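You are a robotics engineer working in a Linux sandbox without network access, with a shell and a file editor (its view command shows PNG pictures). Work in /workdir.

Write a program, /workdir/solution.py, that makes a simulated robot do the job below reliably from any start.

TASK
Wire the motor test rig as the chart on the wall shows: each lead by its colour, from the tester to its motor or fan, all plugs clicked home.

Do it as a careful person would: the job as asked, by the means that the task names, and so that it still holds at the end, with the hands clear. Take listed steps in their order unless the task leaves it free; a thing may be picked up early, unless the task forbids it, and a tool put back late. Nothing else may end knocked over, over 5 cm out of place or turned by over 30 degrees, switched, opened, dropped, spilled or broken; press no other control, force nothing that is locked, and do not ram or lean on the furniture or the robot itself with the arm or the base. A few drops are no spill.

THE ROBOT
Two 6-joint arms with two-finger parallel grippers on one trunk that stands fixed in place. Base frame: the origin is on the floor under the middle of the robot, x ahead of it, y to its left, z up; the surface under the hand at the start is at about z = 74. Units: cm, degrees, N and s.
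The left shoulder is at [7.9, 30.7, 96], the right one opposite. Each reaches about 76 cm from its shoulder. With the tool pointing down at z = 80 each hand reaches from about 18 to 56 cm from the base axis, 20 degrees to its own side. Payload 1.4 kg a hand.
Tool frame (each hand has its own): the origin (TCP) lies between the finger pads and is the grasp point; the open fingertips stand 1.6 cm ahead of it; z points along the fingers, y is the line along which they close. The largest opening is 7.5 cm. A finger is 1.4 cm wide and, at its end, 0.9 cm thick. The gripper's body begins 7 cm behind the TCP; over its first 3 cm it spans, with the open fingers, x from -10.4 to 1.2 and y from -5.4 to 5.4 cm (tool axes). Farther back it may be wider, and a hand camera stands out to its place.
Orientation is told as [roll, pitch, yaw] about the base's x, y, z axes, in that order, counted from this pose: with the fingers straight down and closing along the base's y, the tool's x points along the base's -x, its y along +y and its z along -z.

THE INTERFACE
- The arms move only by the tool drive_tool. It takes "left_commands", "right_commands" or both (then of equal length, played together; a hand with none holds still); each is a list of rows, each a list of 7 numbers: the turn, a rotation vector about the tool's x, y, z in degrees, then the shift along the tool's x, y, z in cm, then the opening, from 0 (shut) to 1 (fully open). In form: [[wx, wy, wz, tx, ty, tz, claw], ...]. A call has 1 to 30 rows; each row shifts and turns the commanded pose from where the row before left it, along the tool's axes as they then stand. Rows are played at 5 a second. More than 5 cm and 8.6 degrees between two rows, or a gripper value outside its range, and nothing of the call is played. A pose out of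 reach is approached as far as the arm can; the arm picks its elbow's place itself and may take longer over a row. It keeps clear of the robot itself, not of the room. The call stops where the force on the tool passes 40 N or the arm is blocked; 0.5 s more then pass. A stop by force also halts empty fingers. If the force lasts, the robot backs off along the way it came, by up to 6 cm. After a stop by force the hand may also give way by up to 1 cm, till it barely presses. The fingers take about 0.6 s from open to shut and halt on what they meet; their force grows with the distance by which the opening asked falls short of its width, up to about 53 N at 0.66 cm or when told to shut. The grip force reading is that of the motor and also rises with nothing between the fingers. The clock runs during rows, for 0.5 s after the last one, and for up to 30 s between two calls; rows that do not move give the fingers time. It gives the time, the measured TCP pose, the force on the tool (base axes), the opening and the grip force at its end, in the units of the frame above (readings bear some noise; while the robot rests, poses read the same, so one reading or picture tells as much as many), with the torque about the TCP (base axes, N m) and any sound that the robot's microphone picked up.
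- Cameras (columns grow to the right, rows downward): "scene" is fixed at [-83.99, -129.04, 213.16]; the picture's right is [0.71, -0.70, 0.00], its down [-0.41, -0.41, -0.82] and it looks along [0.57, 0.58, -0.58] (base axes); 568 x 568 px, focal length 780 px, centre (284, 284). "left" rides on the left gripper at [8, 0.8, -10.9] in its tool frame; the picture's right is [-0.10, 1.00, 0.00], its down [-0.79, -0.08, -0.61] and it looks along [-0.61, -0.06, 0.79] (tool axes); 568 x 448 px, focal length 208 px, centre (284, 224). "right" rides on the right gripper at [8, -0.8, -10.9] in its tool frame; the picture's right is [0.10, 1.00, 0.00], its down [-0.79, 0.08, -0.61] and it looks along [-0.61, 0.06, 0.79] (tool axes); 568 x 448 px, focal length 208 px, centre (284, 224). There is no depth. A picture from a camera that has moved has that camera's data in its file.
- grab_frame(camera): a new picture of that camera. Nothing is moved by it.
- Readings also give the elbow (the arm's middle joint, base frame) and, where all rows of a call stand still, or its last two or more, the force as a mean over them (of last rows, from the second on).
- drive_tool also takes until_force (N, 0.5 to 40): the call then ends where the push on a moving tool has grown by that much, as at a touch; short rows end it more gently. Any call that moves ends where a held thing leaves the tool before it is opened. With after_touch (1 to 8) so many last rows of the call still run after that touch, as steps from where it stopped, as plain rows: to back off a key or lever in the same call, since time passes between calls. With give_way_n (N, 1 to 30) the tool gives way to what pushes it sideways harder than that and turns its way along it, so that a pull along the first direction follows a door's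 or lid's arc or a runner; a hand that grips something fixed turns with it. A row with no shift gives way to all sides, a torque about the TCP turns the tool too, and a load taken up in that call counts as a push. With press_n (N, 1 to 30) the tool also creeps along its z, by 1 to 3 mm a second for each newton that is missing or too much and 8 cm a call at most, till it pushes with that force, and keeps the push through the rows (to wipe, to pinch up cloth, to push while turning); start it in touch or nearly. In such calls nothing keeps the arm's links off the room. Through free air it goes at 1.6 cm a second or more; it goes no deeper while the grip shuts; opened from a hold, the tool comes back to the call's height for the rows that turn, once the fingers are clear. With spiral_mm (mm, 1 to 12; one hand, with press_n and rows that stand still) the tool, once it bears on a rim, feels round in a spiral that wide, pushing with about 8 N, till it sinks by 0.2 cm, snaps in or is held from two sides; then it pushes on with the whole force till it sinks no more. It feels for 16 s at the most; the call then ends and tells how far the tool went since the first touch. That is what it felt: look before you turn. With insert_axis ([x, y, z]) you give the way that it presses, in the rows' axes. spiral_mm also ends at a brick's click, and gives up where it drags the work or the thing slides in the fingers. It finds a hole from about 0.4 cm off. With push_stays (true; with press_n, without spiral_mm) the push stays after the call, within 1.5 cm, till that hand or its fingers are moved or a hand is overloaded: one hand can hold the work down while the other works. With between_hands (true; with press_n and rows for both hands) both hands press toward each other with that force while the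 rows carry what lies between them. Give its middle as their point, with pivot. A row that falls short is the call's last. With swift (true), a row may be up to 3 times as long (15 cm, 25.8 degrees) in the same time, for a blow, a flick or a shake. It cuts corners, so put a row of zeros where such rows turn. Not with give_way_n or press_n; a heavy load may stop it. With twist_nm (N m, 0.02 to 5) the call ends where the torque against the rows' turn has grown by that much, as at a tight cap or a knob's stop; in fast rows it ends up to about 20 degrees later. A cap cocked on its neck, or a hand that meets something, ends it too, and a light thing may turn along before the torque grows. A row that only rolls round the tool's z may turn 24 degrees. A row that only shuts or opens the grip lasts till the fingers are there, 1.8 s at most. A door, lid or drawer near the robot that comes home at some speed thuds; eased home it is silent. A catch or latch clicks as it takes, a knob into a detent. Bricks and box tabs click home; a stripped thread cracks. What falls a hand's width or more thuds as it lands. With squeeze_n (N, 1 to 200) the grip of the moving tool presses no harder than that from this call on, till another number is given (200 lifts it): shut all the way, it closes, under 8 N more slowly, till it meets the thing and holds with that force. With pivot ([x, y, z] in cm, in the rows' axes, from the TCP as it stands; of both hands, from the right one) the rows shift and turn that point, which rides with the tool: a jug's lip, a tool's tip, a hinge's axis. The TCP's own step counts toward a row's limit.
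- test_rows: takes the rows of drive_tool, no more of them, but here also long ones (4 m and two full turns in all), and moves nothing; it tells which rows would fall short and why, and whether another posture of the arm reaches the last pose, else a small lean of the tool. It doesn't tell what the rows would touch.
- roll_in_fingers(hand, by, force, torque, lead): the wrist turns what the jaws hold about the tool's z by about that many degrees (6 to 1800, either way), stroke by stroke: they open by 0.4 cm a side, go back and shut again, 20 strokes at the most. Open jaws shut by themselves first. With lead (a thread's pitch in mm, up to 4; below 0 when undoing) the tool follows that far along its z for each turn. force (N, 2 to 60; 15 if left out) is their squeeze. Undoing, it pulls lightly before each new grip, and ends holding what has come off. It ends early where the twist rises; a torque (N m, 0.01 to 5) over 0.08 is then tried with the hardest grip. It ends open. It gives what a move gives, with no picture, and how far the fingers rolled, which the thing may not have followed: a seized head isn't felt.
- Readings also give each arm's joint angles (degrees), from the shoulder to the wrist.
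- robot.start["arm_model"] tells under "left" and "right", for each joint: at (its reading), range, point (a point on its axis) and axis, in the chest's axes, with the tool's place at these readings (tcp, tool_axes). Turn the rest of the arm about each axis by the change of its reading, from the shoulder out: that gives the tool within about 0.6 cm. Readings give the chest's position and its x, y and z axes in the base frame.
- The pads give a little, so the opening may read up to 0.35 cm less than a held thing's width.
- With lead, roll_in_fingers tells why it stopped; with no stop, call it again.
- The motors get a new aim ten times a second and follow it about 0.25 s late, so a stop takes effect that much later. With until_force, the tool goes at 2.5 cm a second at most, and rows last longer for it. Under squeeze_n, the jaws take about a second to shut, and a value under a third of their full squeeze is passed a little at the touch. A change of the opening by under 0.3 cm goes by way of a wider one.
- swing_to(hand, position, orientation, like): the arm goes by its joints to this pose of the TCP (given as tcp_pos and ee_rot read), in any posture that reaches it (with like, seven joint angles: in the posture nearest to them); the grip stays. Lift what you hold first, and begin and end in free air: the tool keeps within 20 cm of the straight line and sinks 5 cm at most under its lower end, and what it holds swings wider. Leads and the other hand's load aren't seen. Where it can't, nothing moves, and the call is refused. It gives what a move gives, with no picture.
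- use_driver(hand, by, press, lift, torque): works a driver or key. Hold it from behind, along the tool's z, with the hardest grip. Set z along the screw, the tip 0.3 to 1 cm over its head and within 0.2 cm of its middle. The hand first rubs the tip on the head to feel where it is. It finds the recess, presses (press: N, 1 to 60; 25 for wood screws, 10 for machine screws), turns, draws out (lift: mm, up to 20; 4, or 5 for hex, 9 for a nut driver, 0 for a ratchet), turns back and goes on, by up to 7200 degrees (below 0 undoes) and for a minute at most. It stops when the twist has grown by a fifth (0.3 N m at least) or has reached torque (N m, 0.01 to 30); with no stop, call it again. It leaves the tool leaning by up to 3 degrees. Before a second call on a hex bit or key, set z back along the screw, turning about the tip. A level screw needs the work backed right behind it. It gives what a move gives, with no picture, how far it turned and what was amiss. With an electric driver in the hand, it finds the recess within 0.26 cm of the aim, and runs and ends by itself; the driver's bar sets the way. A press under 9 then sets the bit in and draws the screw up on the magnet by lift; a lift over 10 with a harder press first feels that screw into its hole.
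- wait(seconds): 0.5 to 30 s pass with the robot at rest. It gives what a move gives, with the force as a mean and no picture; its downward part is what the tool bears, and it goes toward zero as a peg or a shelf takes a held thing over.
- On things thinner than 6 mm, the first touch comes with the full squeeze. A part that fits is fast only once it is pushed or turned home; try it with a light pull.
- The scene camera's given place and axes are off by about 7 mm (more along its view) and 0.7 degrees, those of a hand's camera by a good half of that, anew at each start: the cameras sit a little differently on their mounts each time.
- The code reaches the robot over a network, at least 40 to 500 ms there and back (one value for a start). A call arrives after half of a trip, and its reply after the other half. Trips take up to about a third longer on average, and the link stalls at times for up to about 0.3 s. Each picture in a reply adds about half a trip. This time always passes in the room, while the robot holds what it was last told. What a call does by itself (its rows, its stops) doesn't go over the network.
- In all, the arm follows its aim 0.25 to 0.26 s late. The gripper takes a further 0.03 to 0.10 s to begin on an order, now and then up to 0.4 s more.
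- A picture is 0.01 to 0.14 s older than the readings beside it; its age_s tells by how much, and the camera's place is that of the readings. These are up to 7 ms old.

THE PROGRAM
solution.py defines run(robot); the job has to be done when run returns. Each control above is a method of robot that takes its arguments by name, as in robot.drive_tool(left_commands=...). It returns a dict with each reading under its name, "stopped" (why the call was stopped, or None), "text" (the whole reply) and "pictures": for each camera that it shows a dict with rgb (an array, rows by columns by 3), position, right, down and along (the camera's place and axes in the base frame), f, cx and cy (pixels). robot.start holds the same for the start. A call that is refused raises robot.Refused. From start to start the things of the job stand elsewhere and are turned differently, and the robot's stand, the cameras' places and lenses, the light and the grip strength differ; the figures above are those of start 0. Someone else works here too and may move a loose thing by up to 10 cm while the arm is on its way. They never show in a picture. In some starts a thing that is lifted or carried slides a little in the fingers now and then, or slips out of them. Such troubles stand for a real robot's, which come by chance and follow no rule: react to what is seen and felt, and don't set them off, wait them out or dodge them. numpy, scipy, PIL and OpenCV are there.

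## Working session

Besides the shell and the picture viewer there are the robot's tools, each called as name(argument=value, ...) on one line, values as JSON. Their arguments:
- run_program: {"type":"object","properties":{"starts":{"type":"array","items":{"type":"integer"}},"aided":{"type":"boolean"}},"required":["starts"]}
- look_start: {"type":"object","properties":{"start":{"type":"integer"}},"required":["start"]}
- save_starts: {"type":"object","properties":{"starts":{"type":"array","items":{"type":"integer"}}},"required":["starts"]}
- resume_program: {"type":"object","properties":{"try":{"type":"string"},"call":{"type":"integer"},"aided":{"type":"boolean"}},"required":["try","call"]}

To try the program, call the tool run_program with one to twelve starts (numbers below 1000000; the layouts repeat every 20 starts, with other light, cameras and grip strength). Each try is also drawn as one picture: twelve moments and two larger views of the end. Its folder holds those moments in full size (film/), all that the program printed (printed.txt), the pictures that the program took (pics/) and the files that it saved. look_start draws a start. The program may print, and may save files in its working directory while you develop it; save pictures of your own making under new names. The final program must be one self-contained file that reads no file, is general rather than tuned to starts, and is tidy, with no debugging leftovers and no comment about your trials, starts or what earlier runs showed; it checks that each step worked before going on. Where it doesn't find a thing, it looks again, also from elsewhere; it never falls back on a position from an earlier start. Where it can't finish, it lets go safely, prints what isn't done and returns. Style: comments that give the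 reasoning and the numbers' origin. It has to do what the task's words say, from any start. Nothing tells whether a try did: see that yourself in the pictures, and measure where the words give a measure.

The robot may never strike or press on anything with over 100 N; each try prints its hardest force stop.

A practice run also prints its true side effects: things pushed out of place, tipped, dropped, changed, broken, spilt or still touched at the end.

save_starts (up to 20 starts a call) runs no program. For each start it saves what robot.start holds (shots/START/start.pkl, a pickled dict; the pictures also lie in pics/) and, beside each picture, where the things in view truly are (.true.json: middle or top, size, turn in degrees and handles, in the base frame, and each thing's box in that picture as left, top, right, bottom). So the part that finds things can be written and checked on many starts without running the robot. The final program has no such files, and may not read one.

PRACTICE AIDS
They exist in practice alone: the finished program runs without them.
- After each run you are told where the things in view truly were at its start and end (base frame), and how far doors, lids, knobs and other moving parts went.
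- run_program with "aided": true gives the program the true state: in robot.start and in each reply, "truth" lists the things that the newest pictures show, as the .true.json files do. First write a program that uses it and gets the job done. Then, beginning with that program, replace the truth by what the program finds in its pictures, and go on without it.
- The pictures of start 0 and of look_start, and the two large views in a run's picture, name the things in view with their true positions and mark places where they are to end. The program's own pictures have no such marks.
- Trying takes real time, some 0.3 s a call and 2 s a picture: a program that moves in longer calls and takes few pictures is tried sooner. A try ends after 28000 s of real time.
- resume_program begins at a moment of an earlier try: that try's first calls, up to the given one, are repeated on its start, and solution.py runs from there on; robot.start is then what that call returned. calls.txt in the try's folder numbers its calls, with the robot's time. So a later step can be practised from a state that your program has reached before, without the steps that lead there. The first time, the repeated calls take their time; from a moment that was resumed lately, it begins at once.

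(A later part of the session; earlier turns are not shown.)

run_program(starts=[0,1,4,5,6,10,13,18], aided=true)

```text
start 0: the program ran to its end; ended at 1944 s after 1263 calls; force stops 0; side effects: none; picture: runs/015_start0/film.png
truly, at the start (base frame, cm): red lead middle [28.6, -24.0, 74.4]; red plug middle [37.9, -19.1, 74.6], turned -83.0 degrees; red plug middle [40.2, -25.1, 74.6], turned -84.0 degrees; green lead middle [26.5, 14.6, 74.3]; green plug middle [37.4, 14.2, 74.6], turned -106.0 degrees; green plug middle [36.0, 9.2, 74.6], turned -106.0 degrees; blue lead middle [28.0, -28.3, 74.4]; blue plug middle [38.4, -31.3, 74.6], turned -120.0 degrees; blue plug middle [36.1, -35.8, 74.6], turned -119.0 degrees; yellow lead middle [36.0, -1.2, 74.3]; yellow plug middle [46.1, 3.4, 74.6], turned -79.0 degrees; yellow plug middle [46.7, -1.8, 74.6], turned -79.0 degrees; white lead middle [34.0, -8.9, 74.4]; white plug middle [44.5, -9.0, 74.6], turned -106.0 degrees; white plug middle [44.2, -13.3, 74.6], turned -106.0 degrees
truly, at the end (base frame, cm): red lead middle [43.6, 8.6, 76.4]; red plug middle [49.7, 13.6, 78.2], turned -92.0 degrees; red plug middle [49.8, -1.4, 78.0], turned -88.0 degrees; green lead middle [40.9, 0.9, 76.3]; green plug middle [49.8, -5.1, 78.0], turned -90.0 degrees; green plug middle [49.8, 6.0, 78.0], turned -87.0 degrees; blue lead middle [41.5, -10.6, 76.4]; blue plug middle [49.8, -23.3, 78.0], turned -96.0 degrees; blue plug middle [34.1, -2.1, 75.0], turned -36.0 degrees; yellow lead middle [40.1, -21.2, 76.1]; yellow plug middle [49.8, -12.5, 78.0], turned -88.0 degrees; yellow plug middle [49.8, -29.9, 78.0], turned -92.0 degrees; white lead middle [40.5, -26.1, 75.7]; white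 plug middle [49.8, -16.2, 77.9], turned -89.0 degrees; white plug middle [49.8, -36.5, 77.8], turned -91.0 degrees; folded orange t-shirt middle [19.1, -66.6, 77.1], turned -89.0 degrees
 91
   #1233 follow blue [-16.81   6.81  -2.98] [-27.4  -2.5  55.1] s0.47 share 0.69 rel [-1.78 -0.14  2.27] TRUE [34.2, -2.1, 75.0] yaw 55 tilt 91
   #1235 follow blue [-16.77   6.79  -3.03] [-30.7   0.7  53.3] s0.58 share 0.76 rel [-1.76 -0.04  1.17] TRUE [34.2, -2.1, 75.0] yaw 55 tilt 91
blue lead: the fingers didn't close on the plug alone
   #1240 look r ok tool [-15.84   6.59  11.8 ] [-2.1 -8.3 -3.8] corr [ 0.13  0.35 -0.06] [-1.  -0.3 -0.1]
  #1240 survey -> 1 views b(-17,7,57 s0.5)
  #1240 plan -> (('blue', None), {('blue', 'white'), ('green', 'red'), ('yellow', 'white')})
#1241 t1905 plug_in <right blue [-16.74   6.82  -3.24] [-2.  -2.  56.6] s0.50 lean 50.0 back 1.8 turn 0> ('tester', 'Z')
   #1243 follow blue [-16.76   6.82  -3.03] [-22.   -1.3  54.5] s0.49 share 0.88 rel [-2.23 -0.53  7.05] TRUE [34.2, -2.1, 75.0] yaw 55 tilt 91
   #1245 follow blue [-16.81   6.79  -2.99] [-25.4  -1.3  54.1] s0.50 share 0.68 rel [-1.81 -0.19  2.54] TRUE [34.2, -2.1, 75.0] yaw 55 tilt 91
   #1247 follow blue [-16.75   6.77  -3.  ] [-29.3   0.3  50.9] s0.53 share 0.71 rel [-1.74  0.01  1.04] TRUE [34.2, -2.1, 75.0] yaw 55 tilt 91
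blue lead: the fingers didn't close on the plug alone
   #1252 look r ok tool [-15.99   6.48  11.63] [-2.3 -8.3 -4. ] corr [ 0.09  0.35 -0.05] [-0.7 -0.3 -0.1]
  #1252 survey -> 1 views b(-17,7,56 s0.5)
  #1252 plan -> (None, {('blue', 'white'), ('green', 'red'), ('yellow', 'white')})
#1252 t1922 inspect
  #1255 seated -> (('load', 'Y'), True, True, [(-0.01, 0.49, 0.97), (-0.59, 0.29, 0.82)])
  #1255 seated -> (('load', 'X'), True, True, [(0.05, 0.38, 0.86), (-0.68, 0.27, 0.64)])
   #1256  left hand out of reach, approached as far as the arm can: row 5 (row 5: the arm can't take that pose from this posture; short by 1.1 cm and 0.0 degrees)
  #1257 seated -> (('tester', 'X'), True, True, [(-0.02, 0.41, 0.95), (-0.51, 0.29, 0.81)])
  #1257 seated -> (('tester', 'FAN'), True, True, [(-0.21, 0.47, 0.93), (-0.31, 0.44, 0.92)])
  #1257 seated -> (('tester', 'E'), True, True, [(-0.06, 0.46, 0.95), (-0.08, 0.45, 0.95)])
  #1257 seated -> (('tester', 'Y'), True, True, [(0.0, 0.47, 0.98), (-0.48, 0.34, 0.88)])
  #1261 seated -> (('load', 'FAN'), True, True, [(-0.27, 0.59, 0.91), (-0.29, 0.59, 0.91)])
  #1261 seated -> (('load', 'E'), True, True, [(-0.08, 0.57, 0.92), (-0.6, 0.42, 0.77)])
  #1261 seated -> (('load', 'Z'), True, True, [(-0.09, 0.59, 0.97), (-0.1, 0.59, 0.97)])
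Not plugged in: tester Z
rig [50.44 -9.51 78.19 -1.2 ] real 2466 cpu 413

start 1: the program ran to its end; ended at 1909 s after 1191 calls; force stops 1, the hardest at 40 N; side effects: none; picture: runs/015_start1/film.png
truly, at the start (base frame, cm): red lead middle [28.4, -16.9, 74.3]; red plug middle [35.8, -8.8, 74.6], turned -57.0 degrees; red plug middle [38.7, -13.2, 74.6], turned -57.0 degrees; green lead middle [33.8, 22.2, 74.4]; green plug middle [42.7, 28.9, 74.6], turned -63.0 degrees; green plug middle [44.1, 24.6, 74.6], turned -66.0 degrees; blue lead middle [35.1, -15.3, 74.5]; blue plug middle [45.2, -11.8, 74.6], turned -84.0 degrees; blue plug middle [45.7, -16.9, 74.6], turned -84.0 degrees; yellow lead middle [34.4, 16.2, 74.4]; yellow plug middle [44.9, 19.4, 74.6], turned -84.0 degrees; yellow plug middle [45.3, 14.3, 74.6], turned -87.0 degrees; white lead middle [31.6, -5.4, 74.3]; white plug middle [38.6, 3.0, 74.6], turned -54.0 degrees; white plug middle [41.7, -1.2, 74.6], turned -54.0 degrees
truly, at the end (base frame, cm): red lead middle [39.7, 16.1, 76.5]; red plug middle [49.7, 23.4, 78.1], turned -85.0 degrees; red plug middle [49.7, 8.7, 78.0], turned -93.0 degrees; green lead middle [39.5, 10.8, 76.2]; green plug middle [49.6, 16.0, 78.1], turned -90.0 degrees; green plug middle [49.7, 5.0, 78.0], turned -94.0 degrees; blue lead middle [41.6, -5.6, 76.4]; blue plug middle [49.8, -13.4, 78.0], turned -91.0 degrees; blue plug middle [49.8, 1.2, 78.1], turned -90.0 degrees; yellow lead middle [41.6, -11.5, 76.2]; yellow plug middle [49.9, -20.0, 78.0], turned -90.0 degrees; yellow plug middle [49.8, -2.6, 78.0], turned -84.0 degrees; white lead middle [39.5, -34.5, 75.5]; white plug middle [35.6, -28.3, 75.1], turned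 -49.0 degrees; white plug middle [49.9, -26.5, 78.0], turned -89.0 degrees; folded orange t-shirt middle [19.1, -56.6, 77.1], turned -89.0 degrees
 t1809 tug <right white [-19.46 -23.98  -3.45] [ 0.   0.  85.6] s0.00 lean 30 back 0.7 turn 0> [-0.54 -6.98 -0.  ]
  #1147 tug -> 2.43
  #1149 survey -> 1 views w(-16,-26,23 s0.5)
#1150 t1831 tug <right white [-19.21 -30.01  -3.45] [  0.    0.  -82.3] s0.00 lean 10 back 0.3 turn 0> [ 0.94 -6.94 -0.  ]
   #1152 look r NOT LOCATED tool [-18.63 -29.65   1.22] [  0.6  -9.7 -82.2] corr [ 0.13  0.12 -0.07] [ 0.1 -0.3  0.2]
  #1158 tug -> 2.35
  #1160 survey -> 1 views w(-16,-28,29 SIDE s0.6)
#1161 t1852 tug <right white [-18.08 -32.38  -3.45] [  0.   0. -76.] s0.00 lean 30 back 0.7 turn 0> [ 1.69 -6.79 -0.  ]
   #1163 look r NOT LOCATED tool [-17.85 -31.7    1.09] [  0.5 -30.  -75.6] corr [ 0.05  0.11 -0.15] [ 0.1 -0.1  0.4]
  #1169 tug -> 2.43
  #1171 survey -> 1 views w(-16,-30,37 s0.3)
#1172 t1872 plug_in <right white [-16.01 -29.82  -2.1 ] [ 4.  -4.9 36.7] s0.28 lean 50.0 back 1.8 turn 0> ('tester', 'FAN')
   #1174 follow white [-16.56 -30.59  -2.  ] [ 1.7 -2.  35.4] s0.35 share 0.87 rel [-0.71 -0.06  7.16] TRUE [35.6, -28.3, 75.1] yaw 42 tilt 103
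white lead: the plug isn't as it was
  #1176 survey -> 1 views w(-16,-30,33 s0.4)
  #1176 plan -> (('white', None), {('blue', 'yellow')})
#1177 t1879 plug_in <right white [-15.98 -29.88  -2.05] [ 5.1 -5.9 33. ] s0.36 lean 50.0 back 1.8 turn 0> ('tester', 'FAN')
   #1179 follow white [-16.85 -30.58  -1.98] [10.1 -6.3 34.8] s0.41 share 0.80 rel [-0.46 -0.14  7.17] TRUE [35.6, -28.3, 75.1] yaw 42 tilt 103
white lead: the plug isn't as it was
  #1181 survey -> 1 views w(-16,-30,34 s0.3)
  #1181 plan -> (None, {('blue', 'yellow')})
#1181 t1889 inspect
  #1184 seated -> (('load', 'X'), True, True, [(0.04, 0.56, 0.92), (-0.61, 0.36, 0.74)])
  #1184 seated -> (('load', 'Y'), True, True, [(-0.03, 0.59, 0.98), (-0.25, 0.39, 0.97)])
  #1186 seated -> (('tester', 'Z'), True, True, [(0.06, 0.56, 0.97), (-0.48, 0.39, 0.84)])
  #1186 seated -> (('tester', 'Y'), True, True, [(-0.07, 0.64, 0.98), (-0.12, 0.56, 0.97)])
  #1186 seated -> (('tester', 'X'), True, True, [(-0.07, 0.67, 0.95), (-0.48, 0.4, 0.82)])
  #1186 seated -> (('tester', 'E'), True, True, [(-0.1, 0.69, 0.94), (-0.18, 0.5, 0.92)])
  #1189 seated -> (('load', 'E'), True, True, [(-0.04, 0.6, 0.92), (-0.6, 0.4, 0.72)])
  #1189 seated -> (('load', 'Z'), True, True, [(0.0, 0.49, 0.95), (-0.37, 0.33, 0.84)])
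  #1189 seated -> (('load', 'FAN'), True, True, [(-0.05, 0.64, 0.83), (-0.48, 0.41, 0.68)])
Not plugged in: tester FAN
rig [52.29  0.5  77.91 -0.65] real 2331 cpu 443

start 4: the program ran to its end; ended at 1456 s after 1012 calls; force stops 0; side effects: none; picture: runs/015_start4/film.png
truly, at the start (base frame, cm): red lead middle [36.3, -16.4, 74.3]; red plug middle [45.4, -10.4, 74.6], turned -71.0 degrees; red plug middle [47.2, -15.2, 74.6], turned -70.0 degrees; green lead middle [35.2, 25.8, 74.4]; green plug middle [45.1, 30.3, 74.6], turned -80.0 degrees; green plug middle [46.1, 25.2, 74.6], turned -80.0 degrees; blue lead middle [27.7, -19.6, 74.4]; blue plug middle [38.3, -16.2, 74.6], turned -82.0 degrees; blue plug middle [38.3, -21.1, 74.6], turned -85.0 degrees; yellow lead middle [35.7, 17.9, 74.3]; yellow plug middle [46.2, 14.8, 74.6], turned -120.0 degrees; yellow plug middle [43.6, 10.3, 74.6], turned -120.0 degrees; white lead middle [34.8, 7.6, 74.3]; white plug middle [45.4, 5.0, 74.6], turned -117.0 degrees; white plug middle [43.0, 0.4, 74.6], turned -117.0 degrees
truly, at the end (base frame, cm): red lead middle [41.1, 16.1, 76.1]; red plug middle [49.8, 8.6, 77.9], turned -91.0 degrees; red plug middle [49.7, 23.4, 77.9], turned -88.0 degrees; green lead middle [39.7, 10.5, 75.7]; green plug middle [49.8, 16.0, 78.0], turned -90.0 degrees; green plug middle [49.8, 4.9, 77.8], turned -91.0 degrees; blue lead middle [41.4, -6.3, 76.1]; blue plug middle [49.7, -13.4, 78.0], turned -94.0 degrees; blue plug middle [49.8, 1.1, 78.0], turned -87.0 degrees; yellow lead middle [42.5, -9.6, 77.8]; yellow plug middle [49.8, -19.9, 78.0], turned -92.0 degrees; yellow plug middle [49.8, -2.6, 78.0], turned -88.0 degrees; white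 lead middle [43.2, -5.2, 76.4]; white plug middle [44.1, -7.8, 75.2], turned 153.0 degrees; white plug middle [36.3, -2.5, 75.0], turned -39.0 degrees; folded orange t-shirt middle [19.0, -56.6, 77.1], turned -89.0 degrees
. ]
  #965 survey -> 6 views w(-10,4,-6 s0.4) w(-9,-8,126 SIDE s0.1)
#967 t1384 tug <left white [-10.55   1.28  -3.45] [  0.    0.  -79.7] s0.00 lean 30 back 0.7 turn 0> [ 1.25 -6.89 -0.  ]
white lead: the cable isn't where it was
  #981 survey -> 5 views w(-10,4,-4 SIDE s0.4)
  #981 plan -> (('white', None), {('yellow', 'blue'), ('yellow', 'white'), ('red', 'green')})
#982 t1406 shift <right white [-9.99  3.97 -3.42] [88.6 -2.2 -4.2] s0.36 lean 20 back 0.5 turn 0> -4.029780178603742
   #984 follow white [-10.27   3.68  -2.92] [73.3  1.  -5.8] s0.68 share 0.65 rel [-0.1   0.02  7.23] TRUE [40.8, 4.9, 74.9] yaw -5 tilt 90
   #984 follow white [-9.79  3.86 -3.52] [86.7 -1.1 -4.8] s0.49 share 0.72 rel [-0.57 -0.2   7.82] TRUE [40.8, 4.9, 74.9] yaw -5 tilt 90
   #986 follow white [-10.37   3.69  -2.89] [73.2  0.5 -5.6] s0.66 share 0.70 rel [-0.41 -0.12  3.17] TRUE [40.8, 4.9, 74.9] yaw -5 tilt 90
   #988 follow white [-10.41   3.65  -2.87] [72.6  0.4 -5.9] s0.67 share 0.71 rel [-0.43  0.06  1.67] TRUE [40.8, 4.9, 74.9] yaw -5 tilt 90
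  #990 pick -> held [-0.1   0.   -0.34] [90.  -0.1  0. ] width 1.08
  #991 arc -> top 9 end [-12.    -2.7   -1.97] [29.7  0.  29.9]
   #993 look r ok tool [-13.44  -1.64   0.06] [-60.6  -9.9  47.1] corr [-0.26  0.07 -0.4 ] [0.6 0.2 0.3]
  #1003 survey -> 3 views w(-15,-4,51 SIDE s0.5) w(-7,-9,149 SIDE s0.2)
  #1003 plan -> (None, {('white', 'blue'), ('yellow', 'blue'), ('yellow', 'white'), ('red', 'green')})
#1003 t1438 inspect
   #1005 look l ok tool [-3.02 17.51  8.79] [ -3.2 -20.8   2.7] corr [ 0.32 -0.18  0.2 ] [-0.8 -0.3  0.2]
  #1005 seated -> (('load', 'Y'), True, True, [(0.04, 0.63, 0.98), (-0.14, 0.52, 0.96)])
  #1005 seated -> (('load', 'X'), True, True, [(-0.15, 0.56, 0.94), (-0.29, 0.5, 0.92)])
   #1007 look l ok tool [-3.3   0.48  9.08] [ -2.6 -20.8   1.6] corr [-0.36 -0.05 -0.15] [ 0.4 -0.  -0.5]
  #1007 seated -> (('tester', 'Y'), True, True, [(-0.21, 0.59, 0.98), (-0.34, 0.53, 0.97)])
  #1007 seated -> (('tester', 'E'), True, True, [(-0.04, 0.67, 0.93), (-0.05, 0.67, 0.93)])
  #1007 seated -> (('tester', 'Z'), True, True, [(0.01, 0.62, 0.94), (-0.56, 0.38, 0.78)])
  #1007 seated -> (('tester', 'X'), True, True, [(-0.08, 0.65, 0.97), (-0.22, 0.59, 0.94)])
  #1010 seated -> (('load', 'E'), True, True, [(-0.04, 0.68, 0.95), (-0.62, 0.49, 0.77)])
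  #1010 seated -> (('load', 'Z'), True, True, [(-0.09, 0.59, 0.88), (-0.44, 0.39, 0.78)])
Not plugged in: tester FAN, load FAN
rig [50.63  1.44 78.16  0.42] real 1938 cpu 349

start 5: the program ran to its end; ended at 1679 s after 944 calls; force stops 0; side effects: none; picture: runs/015_start5/film.png
truly, at the start (base frame, cm): red lead middle [25.1, -10.8, 74.3]; red plug middle [35.5, -6.8, 74.6], turned -81.0 degrees; red plug middle [35.9, -11.9, 74.6], turned -82.0 degrees; green lead middle [15.1, 14.6, 74.1]; green plug middle [25.9, 16.9, 74.6], turned -92.0 degrees; green plug middle [25.4, 11.5, 74.6], turned -91.0 degrees; blue lead middle [30.4, -19.0, 74.3]; blue plug middle [40.9, -20.0, 74.6], turned -111.0 degrees; blue plug middle [39.9, -25.2, 74.6], turned -113.0 degrees; yellow lead middle [31.7, 15.6, 74.3]; yellow plug middle [42.5, 17.5, 74.6], turned -94.0 degrees; yellow plug middle [42.3, 12.3, 74.6], turned -94.0 degrees; white lead middle [30.3, 7.1, 74.3]; white plug middle [41.3, 8.0, 74.6], turned -101.0 degrees; white plug middle [40.3, 2.9, 74.6], turned -101.0 degrees
truly, at the end (base frame, cm): red lead middle [39.2, 20.3, 76.2]; red plug middle [44.8, 8.7, 78.0], turned 86.0 degrees; red plug middle [44.7, 23.7, 78.0], turned 84.0 degrees; green lead middle [35.9, 10.5, 76.0]; green plug middle [44.8, 5.0, 78.0], turned -91.0 degrees; green plug middle [44.8, 16.1, 78.1], turned -92.0 degrees; blue lead middle [36.3, -5.6, 76.3]; blue plug middle [44.7, -13.3, 78.1], turned -97.0 degrees; blue plug middle [44.4, 1.3, 78.0], turned -93.0 degrees; yellow lead middle [36.6, -11.0, 76.3]; yellow plug middle [44.8, -19.9, 78.0], turned -94.0 degrees; yellow plug middle [44.8, -2.5, 78.0], turned -90.0 degrees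; white lead middle [35.5, -16.4, 76.1]; white plug middle [44.8, -6.2, 78.1], turned -88.0 degrees; white plug middle [44.8, -26.4, 78.0], turned -91.0 degrees; folded orange t-shirt middle [14.1, -56.6, 77.1], turned -89.0 degrees
 [-9.12 14.83 -3.51] [  0.2   5.  104.3] s0.65 share 0.91 rel [-1.69 -0.12  1.37] TRUE [37.2, 15.5, 74.6] yaw 99 tilt 88
   #916 look r NOT LOCATED tool [-8.84 13.19 -2.25] [  2.  -50.5 101.6] corr [ 0.09  0.01 -0.01] [-0. -0. -0.]
   #916 follow green [-9.17 14.82 -3.56] [  0.4   4.9 105.9] s0.66 share 0.88 rel [-1.66  0.13  1.31] TRUE [37.2, 15.5, 74.6] yaw 99 tilt 88
   #918 look r NOT LOCATED tool [-8.99 13.12 -2.3 ] [  3.8 -50.5 102.3] corr [0.08 0.05 0.01] [0.1 0.2 0. ]
   #918 follow green [-9.19 14.8  -3.61] [  1.3   4.9 107. ] s0.75 share 0.90 rel [-1.66  0.3   1.31] TRUE [37.2, 15.5, 74.6] yaw 99 tilt 88
  #920 pick -> held [-0.14  0.   -0.29] [0.  0.6 0. ] width 1.46
  #921 arc -> top 12 end [-4.1  14.78  2.  ] [0. 0. 0.]
   #923 look r ok tool [-5.16 14.69  3.21] [ -0.8 -50.5   0.2] corr [ 0.45 -0.19 -0.22] [-0.8 -0.1  0.2]
  #923 check_hold -> held [-0.14  0.08 -0.23] [0.1 0.8 1.7] plug [-3.49 14.75  1.97] [-0.4  0.3  1.3] TRUE [42.2, 15.9, 79.9] yaw -3 tilt 88
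  #925 check_hold -> held [-0.14  0.06 -0.23] [-0.1  1.3  0.7] plug [-3.24 14.98  0.39] [-0.3  0.8 -0.2] TRUE [42.5, 16.2, 78.3] yaw -4 tilt 88
  #927 check_hold -> held [-0.15  0.06 -0.21] [0.1 0.8 0.8] plug [-2.71 14.71 -0.04] [ 0.2 -0.4  0. ] TRUE [43.0, 15.9, 77.9] yaw -4 tilt 89
   #931  heard: snap
  #932 press -> True tip [ 0.73 15.03  0.17]
  #934 survey -> 0 views 
  #934 plan -> (None, set())
#934 t1655 inspect
  #937 seated -> (('load', 'X'), True, True, [(-0.15, 0.29, 0.86), (-0.75, 0.28, 0.64)])
  #937 seated -> (('load', 'Y'), True, True, [(0.07, 0.46, 0.98), (-0.6, 0.31, 0.85)])
  #939 seated -> (('tester', 'X'), True, True, [(-0.11, 0.47, 0.97), (-0.49, 0.31, 0.85)])
  #939 seated -> (('tester', 'Z'), True, True, [(-0.22, 0.35, 0.95), (-0.48, 0.45, 0.96)])
  #939 seated -> (('tester', 'FAN'), True, True, [(-0.08, 0.41, 0.94), (-0.39, 0.34, 0.83)])
  #939 seated -> (('tester', 'Y'), True, True, [(-0.06, 0.44, 0.99), (-0.39, 0.33, 0.93)])
  #939 seated -> (('tester', 'E'), True, True, [(-0.0, 0.48, 0.97), (-0.51, 0.34, 0.81)])
   #942 look r ok tool [ -2.8  -19.48   9.75] [  1.  -19.8  -1.3] corr [0.09 0.31 0.7 ] [ 0.4 -0.2 -0.7]
  #942 seated -> (('load', 'E'), True, True, [(-0.15, 0.55, 0.93), (-0.66, 0.37, 0.77)])
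  #942 seated -> (('load', 'Z'), True, True, [(-0.13, 0.29, 0.92), (-0.73, 0.26, 0.64)])
  #942 seated -> (('load', 'FAN'), True, True, [(-0.07, 0.56, 0.81), (-0.37, 0.39, 0.69)])
All ten plugs are clicked home.
rig [45.76  2.14 78.05  1.54] real 1892 cpu 294

start 6: the program ran to its end; ended at 839 s after 553 calls; force stops 0; side effects: none; picture: runs/015_start6/film.png
truly, at the start (base frame, cm): red lead middle [21.4, -7.9, 74.4]; red plug middle [31.7, -3.6, 74.6], turned -82.0 degrees; red plug middle [32.2, -9.7, 74.6], turned -85.0 degrees; green lead middle [28.2, 14.2, 74.4]; green plug middle [38.9, 17.2, 74.6], turned -86.0 degrees; green plug middle [38.6, 13.2, 74.6], turned -80.0 degrees; blue lead middle [26.0, -32.0, 74.3]; blue plug middle [35.8, -27.2, 74.6], turned -78.0 degrees; blue plug middle [36.9, -32.2, 74.6], turned -78.0 degrees; yellow lead middle [29.3, 9.1, 74.3]; yellow plug middle [40.1, 7.0, 74.6], turned -113.0 degrees; yellow plug middle [37.9, 2.5, 74.6], turned -113.0 degrees; white lead middle [28.8, -3.2, 74.3]; white plug middle [39.7, -3.9, 74.6], turned -107.0 degrees; white plug middle [38.2, -8.9, 74.6], turned -102.0 degrees
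truly, at the end (base frame, cm): red lead middle [34.8, 10.9, 76.2]; red plug middle [44.8, 18.4, 78.1], turned -87.0 degrees; red plug middle [44.8, 3.6, 78.0], turned -90.0 degrees; green lead middle [35.4, 4.4, 76.7]; green plug middle [44.8, 10.8, 78.1], turned -84.0 degrees; green plug middle [44.7, 0.0, 78.0], turned -94.0 degrees; blue lead middle [36.3, -11.2, 76.4]; blue plug middle [44.8, -18.5, 78.0], turned -90.0 degrees; blue plug middle [44.8, -3.8, 78.1], turned -88.0 degrees; yellow lead middle [36.6, -16.2, 76.3]; yellow plug middle [44.8, -24.9, 78.0], turned -93.0 degrees; yellow plug middle [44.8, -7.5, 78.0], turned -88.0 degrees; white lead middle [36.7, -21.2, 76.8]; white plug middle [44.8, -31.5, 77.9], turned -90.0 degrees; white plug middle [44.8, -11.2, 78.0], turned -89.0 degrees; folded orange t-shirt middle [14.0, -61.6, 77.1], turned -89.0 degrees
50.0 back 1.8 turn 0> ('tester', 'Y')
   #521 look r NOT LOCATED tool [-10.68  26.56   4.19] [  1.  -49.6  76.2] corr [ 0.05 -0.13  0.14] [ 0.   0.5 -0.3]
   #521 follow green [-10.52  29.2   -2.9 ] [ 0.1 -0.5 78.1] s0.60 share 0.90 rel [-2.62 -0.4   7.09] TRUE [35.7, 24.6, 74.6] yaw 77 tilt 90
   #523 look r NOT LOCATED tool [-10.99  27.38  -0.29] [  0.3 -49.8  78. ] corr [ 0.05 -0.13 -0.08] [ 0.  -0.  -0.1]
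   #523 follow None None TRUE [35.7, 24.6, 74.6] yaw 77 tilt 90
   #525 look r NOT LOCATED tool [-10.88  27.51  -1.78] [ -0.1 -50.4  78.3] corr [ 0.03 -0.15 -0.06] [ 0.  -0.  -0.1]
   #525 follow green [-10.6   29.29  -2.86] [-0.1  0.  79.1] s0.62 share 0.91 rel [-1.8  -0.06  1.08] TRUE [35.7, 24.6, 74.6] yaw 77 tilt 90
  #527 pick -> held [-0.01  0.   -0.07] [0.  0.4 0. ] width 1.43
  #528 arc -> top 26 end [-4.1  3.7  2. ] [0. 0. 0.]
  #531 check_hold -> held [-0.02  0.05  0.13] [-0.3 -0.1  0.2] plug [-4.2   3.63  2.  ] [-1.  -0.4 -0. ] TRUE [41.2, -0.2, 80.0] yaw -2 tilt 92
  #533 check_hold -> held [-0.01  0.06  0.04] [-0.2  0.7  0.2] plug [-3.11  3.73  0.05] [-0.   0.9  0.3] TRUE [42.3, -0.1, 78.1] yaw -2 tilt 91
  #535 check_hold -> held [-0.02  0.06  0.03] [0.2 0.8 0.5] plug [-2.69  3.8   0.26] [0.9 0.1 0.6] TRUE [42.7, 0.0, 78.4] yaw -2 tilt 92
   #540  heard: snap
  #541 press -> True tip [ 1.02  3.97 -0.03]
  #543 survey -> 0 views 
  #543 plan -> (None, set())
#543 t818 inspect
  #546 seated -> (('load', 'X'), True, True, [(0.01, 0.46, 0.92), (-0.59, 0.3, 0.74)])
  #546 seated -> (('load', 'Y'), True, True, [(-0.04, 0.47, 0.98), (-0.59, 0.22, 0.76)])
  #548 seated -> (('tester', 'Z'), True, True, [(-0.01, 0.47, 0.96), (-0.55, 0.3, 0.81)])
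  #548 seated -> (('tester', 'E'), True, True, [(-0.05, 0.48, 0.97), (-0.49, 0.36, 0.84)])
  #548 seated -> (('tester', 'X'), True, True, [(0.0, 0.47, 0.96), (-0.58, 0.33, 0.78)])
  #548 seated -> (('tester', 'Y'), True, True, [(-0.08, 0.47, 0.99), (-0.28, 0.41, 0.98)])
  #548 seated -> (('tester', 'FAN'), True, True, [(-0.07, 0.44, 0.94), (-0.39, 0.39, 0.83)])
   #551 look r ok tool [ -3.27 -19.58   9.37] [  0.4 -19.7  -0.4] corr [0.03 0.18 0.41] [ 0.3 -0.2 -0.5]
  #551 seated -> (('load', 'Z'), True, True, [(-0.01, 0.59, 0.89), (-0.55, 0.37, 0.75)])
  #551 seated -> (('load', 'E'), True, True, [(-0.13, 0.71, 0.94), (-0.15, 0.63, 0.94)])
  #551 seated -> (('load', 'FAN'), True, True, [(-0.14, 0.62, 0.83), (-0.4, 0.46, 0.74)])
All ten plugs are clicked home.
rig [47.42 -2.03 77.99  2.39] real 1047 cpu 146

start 10: the program ran to its end; ended at 2022 s after 1291 calls; force stops 4, the hardest at 54 N; side effects: none; picture: runs/015_start10/film.png
truly, at the start (base frame, cm): red lead middle [26.6, -5.8, 74.4]; red plug middle [36.7, -10.1, 74.6], turned -125.0 degrees; red plug middle [33.5, -14.4, 74.6], turned -128.0 degrees; green lead middle [27.5, 23.1, 74.3]; green plug middle [38.4, 24.2, 74.6], turned -98.0 degrees; green plug middle [37.7, 19.1, 74.6], turned -98.0 degrees; blue lead middle [30.0, -18.4, 74.3]; blue plug middle [40.9, -15.5, 74.6], turned -103.0 degrees; blue plug middle [39.8, -20.6, 74.6], turned -103.0 degrees; yellow lead middle [26.9, 13.8, 74.3]; yellow plug middle [37.8, 14.7, 74.6], turned -99.0 degrees; yellow plug middle [37.0, 9.6, 74.6], turned -99.0 degrees; white lead middle [30.2, -5.6, 74.4]; white plug middle [39.5, 0.2, 74.6], turned -73.0 degrees; white plug middle [41.1, -4.8, 74.6], turned -71.0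 degrees
truly, at the end (base frame, cm): red lead middle [36.7, 16.9, 76.5]; red plug middle [44.8, 23.5, 78.1], turned 90.0 degrees; red plug middle [44.8, 8.7, 78.0], turned 88.0 degrees; green lead middle [35.6, 10.7, 76.1]; green plug middle [44.7, 4.9, 77.8], turned -89.0 degrees; green plug middle [44.8, 16.0, 78.1], turned -90.0 degrees; blue lead middle [36.2, -5.9, 76.6]; blue plug middle [44.7, -13.4, 78.0], turned -94.0 degrees; blue plug middle [44.8, 1.2, 78.0], turned -89.0 degrees; yellow lead middle [35.1, -10.8, 76.2]; yellow plug middle [44.8, -2.5, 78.0], turned -89.0 degrees; yellow plug middle [44.7, -19.8, 78.2], turned -96.0 degrees; white lead middle [28.6, -25.5, 76.2]; white plug middle [40.3, -24.1, 74.6], turned -85.0 degrees; white plug middle [33.5, -30.7, 74.7], turned 63.0 degrees; folded orange t-shirt middle [14.1, -56.6, 77.1], turned -89.0 degrees
[39.7, -21.2, 74.6] yaw 19 tilt 92
   #1255 follow white [ -6.67 -22.46  -2.74] [ 2.4 -1.4 17.8] s0.41 share 0.26 rel [-0.47 -0.16  1.21] TRUE [40.6, -20.5, 74.6] yaw 20 tilt 92
   #1257 follow white [ -6.66 -22.4   -2.94] [-0.5 -1.3 21.2] s0.53 share 0.13 rel [-0.51 -0.07  1.44] TRUE [40.6, -20.5, 74.6] yaw 20 tilt 92
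   #1259 follow white [ -6.52 -22.3   -3.  ] [ 0.4 -2.  22. ] s0.65 share 0.17 rel [-0.43 -0.01  1.58] TRUE [40.6, -20.5, 74.6] yaw 20 tilt 93
  #1261 pick -> held [ 0.17  0.   -0.41] [ 0.  -0.1  0. ] width 1.46
  #1262 arc -> top 7 end [ -8.8  -26.1   -3.25] [-0.2  0.1 -0. ]
  #1269 survey -> 1 views w(-7,-26,2 s0.5) w(-13,-32,-30 s0.5)
  #1269 plan -> (('white', None), {('blue', 'yellow')})
#1270 t1985 plug_in <right white [ -7.1  -25.91  -3.47] [ 3.8 -2.   1.8] s0.53 lean 50.0 back 1.8 turn 0> ('tester', 'FAN')
   #1272 follow white [ -7.88 -26.01  -3.06] [ 1.1 -0.7  0.8] s0.67 share 0.67 rel [-0.94  0.08  6.65] TRUE [38.9, -24.6, 74.6] yaw -1 tilt 90
   #1272 follow white [ -7.7  -25.99  -3.14] [ 0.8 -1.1  0.5] s0.67 share 0.68 rel [-1.12  0.06  6.73] TRUE [38.9, -24.6, 74.6] yaw -1 tilt 90
   #1274 follow white [ -7.59 -25.62  -3.09] [ 1.1 -0.2  3.8] s0.70 share 0.29 rel [-2.06 -0.45  2.74] TRUE [40.1, -24.1, 74.6] yaw 1 tilt 90
   #1276 follow white [ -7.59 -25.56  -3.14] [1.8 3.1 1.1] s0.41 share 0.25 rel [-1.77 -0.13  1.  ] TRUE [40.3, -24.0, 74.6] yaw 4 tilt 90
white lead: the fingers didn't close on the plug alone
  #1281 survey -> 1 views w(-13,-32,-26 s0.5) w(-6,-25,6 s0.5)
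  #1281 plan -> (None, {('blue', 'yellow')})
#1281 t2001 inspect
   #1284 look l ok tool [-2.96 16.83  9.48] [ -0.2 -19.8   0.5] corr [-0.13  0.03  0.33] [-0.7 -0.1  0.6]
  #1284 seated -> (('load', 'Y'), True, True, [(0.06, 0.57, 0.97), (-0.49, 0.4, 0.84)])
  #1284 seated -> (('load', 'X'), True, True, [(0.06, 0.57, 0.94), (-0.54, 0.43, 0.78)])
  #1286 seated -> (('tester', 'E'), True, True, [(-0.0, 0.62, 0.96), (-0.42, 0.38, 0.85)])
  #1286 seated -> (('tester', 'X'), True, True, [(0.0, 0.67, 0.97), (-0.51, 0.4, 0.83)])
  #1286 seated -> (('tester', 'Z'), True, True, [(0.01, 0.57, 0.93), (-0.52, 0.37, 0.77)])
  #1286 seated -> (('tester', 'Y'), True, True, [(-0.12, 0.47, 0.99), (-0.43, 0.48, 0.95)])
  #1289 seated -> (('load', 'Z'), True, True, [(-0.13, 0.53, 0.93), (-0.14, 0.52, 0.93)])
  #1289 seated -> (('load', 'E'), True, True, [(0.09, 0.5, 0.93), (-0.73, 0.33, 0.74)])
Not plugged in: tester FAN, load FAN
rig [45.67  1.83 78.33  1.49] real 2371 cpu 413

start 13: the program ran to its end; ended at 3590 s after 2144 calls; force stops 11, the hardest at 61 N; side effects: none; picture: runs/015_start13/film.png
truly, at the start (base frame, cm): red lead middle [24.0, -22.9, 74.3]; red plug middle [33.1, -16.8, 74.6], turned -70.0 degrees; red plug middle [34.9, -21.7, 74.6], turned -70.0 degrees; green lead middle [18.7, 17.8, 74.3]; green plug middle [29.5, 16.3, 74.6], turned -112.0 degrees; green plug middle [27.6, 11.5, 74.6], turned -112.0 degrees; blue lead middle [15.7, -25.4, 74.4]; blue plug middle [26.0, -29.0, 74.6], turned -123.0 degrees; blue plug middle [23.1, -33.4, 74.6], turned -123.0 degrees; yellow lead middle [25.9, 6.8, 74.3]; yellow plug middle [36.0, 11.8, 74.6], turned -86.0 degrees; yellow plug middle [36.4, 6.6, 74.6], turned -86.0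 degrees; white lead middle [25.1, -6.8, 74.3]; white plug middle [35.1, -2.2, 74.6], turned -79.0 degrees; white plug middle [36.1, -7.3, 74.6], turned -79.0 degrees
truly, at the end (base frame, cm): red lead middle [24.6, -22.3, 74.3]; red plug middle [34.0, -16.4, 74.6], turned -70.0 degrees; red plug middle [35.3, -21.6, 74.6], turned -69.0 degrees; green lead middle [29.1, 6.0, 75.7]; green plug middle [39.8, 6.0, 78.1], turned -90.0 degrees; green plug middle [30.5, 16.5, 74.7], turned -4.0 degrees; blue lead middle [27.7, -32.1, 74.7]; blue plug middle [36.0, -39.3, 74.7], turned -141.0 degrees; blue plug middle [36.5, -27.4, 74.7], turned -56.0 degrees; yellow lead middle [25.4, -8.2, 74.4]; yellow plug middle [31.8, 0.5, 74.6], turned 164.0 degrees; yellow plug middle [29.3, 1.5, 74.6], turned 155.0 degrees; white lead middle [23.3, -28.6, 74.5]; white plug middle [30.1, -16.5, 74.9], turned -40.0 degrees; white plug middle [34.8, -34.7, 74.6], turned -93.0 degrees; folded orange t-shirt middle [9.0, -66.6, 77.1], turned -89.0 degrees
ommanded pose is now the measured one
  #2081 press -> False tip [  1.07 -14.75   0.09]
  #2083 check_hold -> held [-0.02  0.04  0.12] [ 0.2  0.3 -0.3] plug [ -3.06 -15.06   0.6 ] [-0.3 -1.5 -0.1] TRUE [37.4, -23.8, 78.6] yaw -0 tilt 91
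  #2085 check_hold -> held [-0.01  0.02  0.42] [-0.1  0.5  0. ] plug [ -2.96 -14.78   1.11] [-0.1 -0.1 -0.2] TRUE [37.5, -23.5, 78.8] yaw -0 tilt 90
  #2087 check_hold -> held [-0.02  0.04  0.11] [ 0.2  0.4 -0.2] plug [ -2.74 -14.65   0.21] [ 0.3 -0.1 -0.3] TRUE [37.7, -23.4, 78.2] yaw -0 tilt 89
   #2094  stopped in row 10 (right hand): the arm was blocked (hand on something outside); the commanded pose is now the measured one
  #2095 press -> False tip [  0.77 -14.63   0.04]
  #2097 check_hold -> held [-0.02  0.03  0.12] [ 0.4  0.3 -0.3] plug [ -3.06 -15.02   0.67] [ 0.3 -1.8 -0.1] TRUE [37.4, -23.8, 78.7] yaw -0 tilt 90
  #2099 check_hold -> held [-0.02  0.04  0.11] [ 0.3  0.6 -0.2] plug [ -2.95 -14.41   0.59] [-0.1 -0.6  0.2] TRUE [37.5, -23.2, 78.6] yaw 1 tilt 89
  #2101 check_hold -> held [-0.02  0.03  0.11] [ 0.5  0.5 -0.3] plug [ -2.66 -14.37   0.52] [ 0.2 -0.1 -0.2] TRUE [37.8, -23.1, 78.5] yaw -0 tilt 89
   #2108  stopped in row 9 (right hand): the arm was blocked; the commanded pose is now the measured one
  #2109 press -> False tip [  0.7  -14.44  -0.02]
  #2111 check_hold -> held [-0.03  0.05 -0.  ] [ 0.1  0.6 -0.3] plug [ -2.47 -14.82   1.08] [ 0.3 -3.6 -0.8] TRUE [37.9, -23.6, 79.0] yaw -0 tilt 93
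  #2113 check_hold -> held [-0.05  0.06 -0.06] [ 0.6  0.1 -0.1] plug [ -3.08 -14.89   0.5 ] [ 0.7 -0.7  0.1] TRUE [37.3, -23.7, 78.6] yaw -0 tilt 89
  #2115 check_hold -> held [-0.05  0.04 -0.05] [ 0.4  0.3 -0.2] plug [ -2.55 -14.92   0.51] [-0.2  0.2  0. ] TRUE [37.8, -23.7, 78.6] yaw -0 tilt 89
   #2122  stopped in row 8 (right hand): the arm was blocked; the commanded pose is now the measured one
  #2123 press -> False tip [  0.68 -15.01   0.  ]
blue lead: the plug didn't click home
  #2125 arc -> top 12 end [ -4.   -18.3   -2.92] [ 0.2 -4.  30. ]
  #2140 survey -> 4 views r(-6,-13,21 s0.6) r(-7,-8,20 s0.5) g(-10,26,86 s0.3) b(-4,-19,36 s0.7) b(-5,-31,-54 s0.3) y(-9,9,74 s0.4) y(-12,10,65 s0.3) w(-11,-8,49 s0.4) w(-6,-26,-2 s0.4)
  #2140 plan -> (None, set())
#2140 t3582 inspect
  #2142 seated -> (('load', 'Y'), True, True, [(0.08, 0.63, 0.97), (-0.49, 0.38, 0.83)])
Not plugged in: tester X, tester Y, tester Z, tester E, tester FAN, load X, load Z, load E, load FAN
rig [39.96 -8.7  78.32  0.06] real 3898 cpu 863

start 18: the program ran to its end; ended at 1761 s after 1153 calls; force stops 0; side effects: none; picture: runs/015_start18/film.png
truly, at the start (base frame, cm): red lead middle [25.4, -0.7, 74.4]; red plug middle [36.3, -0.2, 74.6], turned -100.0 degrees; red plug middle [35.4, -5.2, 74.6], turned -101.0 degrees; green lead middle [28.0, 19.1, 74.3]; green plug middle [37.0, 25.2, 74.6], turned -70.0 degrees; green plug middle [38.8, 20.3, 74.6], turned -70.0 degrees; blue lead middle [28.0, -11.8, 74.3]; blue plug middle [38.9, -11.0, 74.6], turned -99.0 degrees; blue plug middle [38.1, -16.1, 74.6], turned -99.0 degrees; yellow lead middle [29.9, 7.5, 74.3]; yellow plug middle [40.0, 11.9, 74.6], turned -80.0 degrees; yellow plug middle [40.9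, 6.8, 74.6], turned -80.0 degrees; white lead middle [36.4, -0.5, 74.3]; white plug middle [46.6, 3.4, 74.6], turned -83.0 degrees; white plug middle [47.3, -1.8, 74.6], turned -83.0 degrees
truly, at the end (base frame, cm): red lead middle [39.7, 16.3, 76.1]; red plug middle [49.6, 23.5, 78.1], turned -89.0 degrees; red plug middle [49.8, 8.7, 78.0], turned -95.0 degrees; green lead middle [37.7, 12.6, 75.7]; green plug middle [49.7, 15.9, 77.9], turned -84.0 degrees; green plug middle [40.7, 8.8, 75.4], turned -26.0 degrees; blue lead middle [41.3, -6.1, 76.3]; blue plug middle [49.8, -13.4, 78.1], turned -91.0 degrees; blue plug middle [49.8, 1.2, 78.0], turned -90.0 degrees; yellow lead middle [41.4, -11.1, 76.7]; yellow plug middle [49.8, -20.0, 78.0], turned -90.0 degrees; yellow plug middle [49.8, -2.5, 78.0], turned -90.0 degrees; white lead middle [41.8, -16.2, 76.8]; white plug middle [49.8, -26.5, 78.0], turned -91.0 degrees; white plug middle [49.8, -6.2, 78.0], turned -90.0 degrees; folded orange t-shirt middle [19.1, -56.6, 77.1], turned -89.0 degrees
14 survey -> 2 views g(-10,8,-77 SIDE s0.3)
  #1114 plan -> (('green', None), {('blue', 'white'), ('green', 'red'), ('yellow', 'blue')})
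#1115 t1680 shift <left green [-9.75  7.67 -3.45] [ 87.    6.2 -76.9] s0.25 lean 40 back 0.9 turn 0> 3.7
   #1117 follow None None TRUE [40.7, 8.8, 75.4] yaw 65 tilt 63
green lead: the plug isn't as it was
  #1121 survey -> 2 views g(-9,8,-80 s0.2)
  #1121 plan -> (('green', None), {('yellow', 'white'), ('blue', 'white'), ('green', 'red'), ('yellow', 'blue')})
#1122 t1696 plug_in <left green [-9.38  7.84 -3.98] [  0.3   4.3 -79.7] s0.23 lean 50.0 back 1.8 turn 0> ('tester', 'Y')
   #1124 follow None None TRUE [40.7, 8.8, 75.4] yaw 65 tilt 63
green lead: the plug isn't as it was
  #1129 survey -> 2 views g(-9,8,-78 s0.2)
  #1129 plan -> (('green', None), {('yellow', 'white'), ('blue', 'white'), ('green', 'red'), ('yellow', 'blue')})
#1130 t1710 plug_in <left green [-9.46  7.82 -3.9 ] [  0.4   4.8 -78.3] s0.23 lean 50.0 back 1.8 turn 0> ('tester', 'Y')
   #1132 follow None None TRUE [40.7, 8.8, 75.4] yaw 65 tilt 63
green lead: the plug isn't as it was
  #1137 survey -> 2 views g(-10,8,-77 SIDE s0.3)
  #1137 plan -> (('green', None), {('yellow', 'white'), ('blue', 'white'), ('green', 'red'), ('yellow', 'blue')})
#1138 t1727 shift <left green [-9.93  7.61 -3.19] [ 87.8   4.9 -77.5] s0.25 lean 20 back 1.1 turn 0> 3.7
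   #1140 follow None None TRUE [40.7, 8.8, 75.4] yaw 65 tilt 63
green lead: the plug isn't as it was
  #1144 survey -> 2 views g(-9,8,-78 s0.2)
  #1144 plan -> (None, {('blue', 'white'), ('green', 'red'), ('yellow', 'blue')})
#1144 t1743 inspect
  #1146 seated -> (('load', 'X'), True, True, [(-0.15, 0.39, 0.9), (-0.16, 0.4, 0.91)])
  #1146 seated -> (('load', 'Y'), True, True, [(-0.15, 0.35, 0.98), (-0.29, 0.33, 0.97)])
  #1148 seated -> (('tester', 'E'), True, True, [(-0.0, 0.38, 0.95), (-0.48, 0.26, 0.79)])
  #1148 seated -> (('tester', 'Z'), True, True, [(0.06, 0.46, 0.95), (-0.48, 0.3, 0.79)])
  #1148 seated -> (('tester', 'X'), True, True, [(-0.03, 0.41, 0.98), (-0.24, 0.36, 0.94)])
  #1148 seated -> (('tester', 'FAN'), True, True, [(-0.13, 0.35, 0.94), (-0.44, 0.35, 0.84)])
  #1151 seated -> (('load', 'E'), True, True, [(0.02, 0.58, 0.91), (-0.62, 0.45, 0.72)])
  #1151 seated -> (('load', 'Z'), True, True, [(0.01, 0.6, 0.9), (-0.49, 0.39, 0.75)])
  #1151 seated -> (('load', 'FAN'), True, True, [(-0.04, 0.7, 0.89), (-0.29, 0.52, 0.79)])
Not plugged in: tester Y
rig [50.99  0.5  78.3  -0.87] real 2124 cpu 311
```

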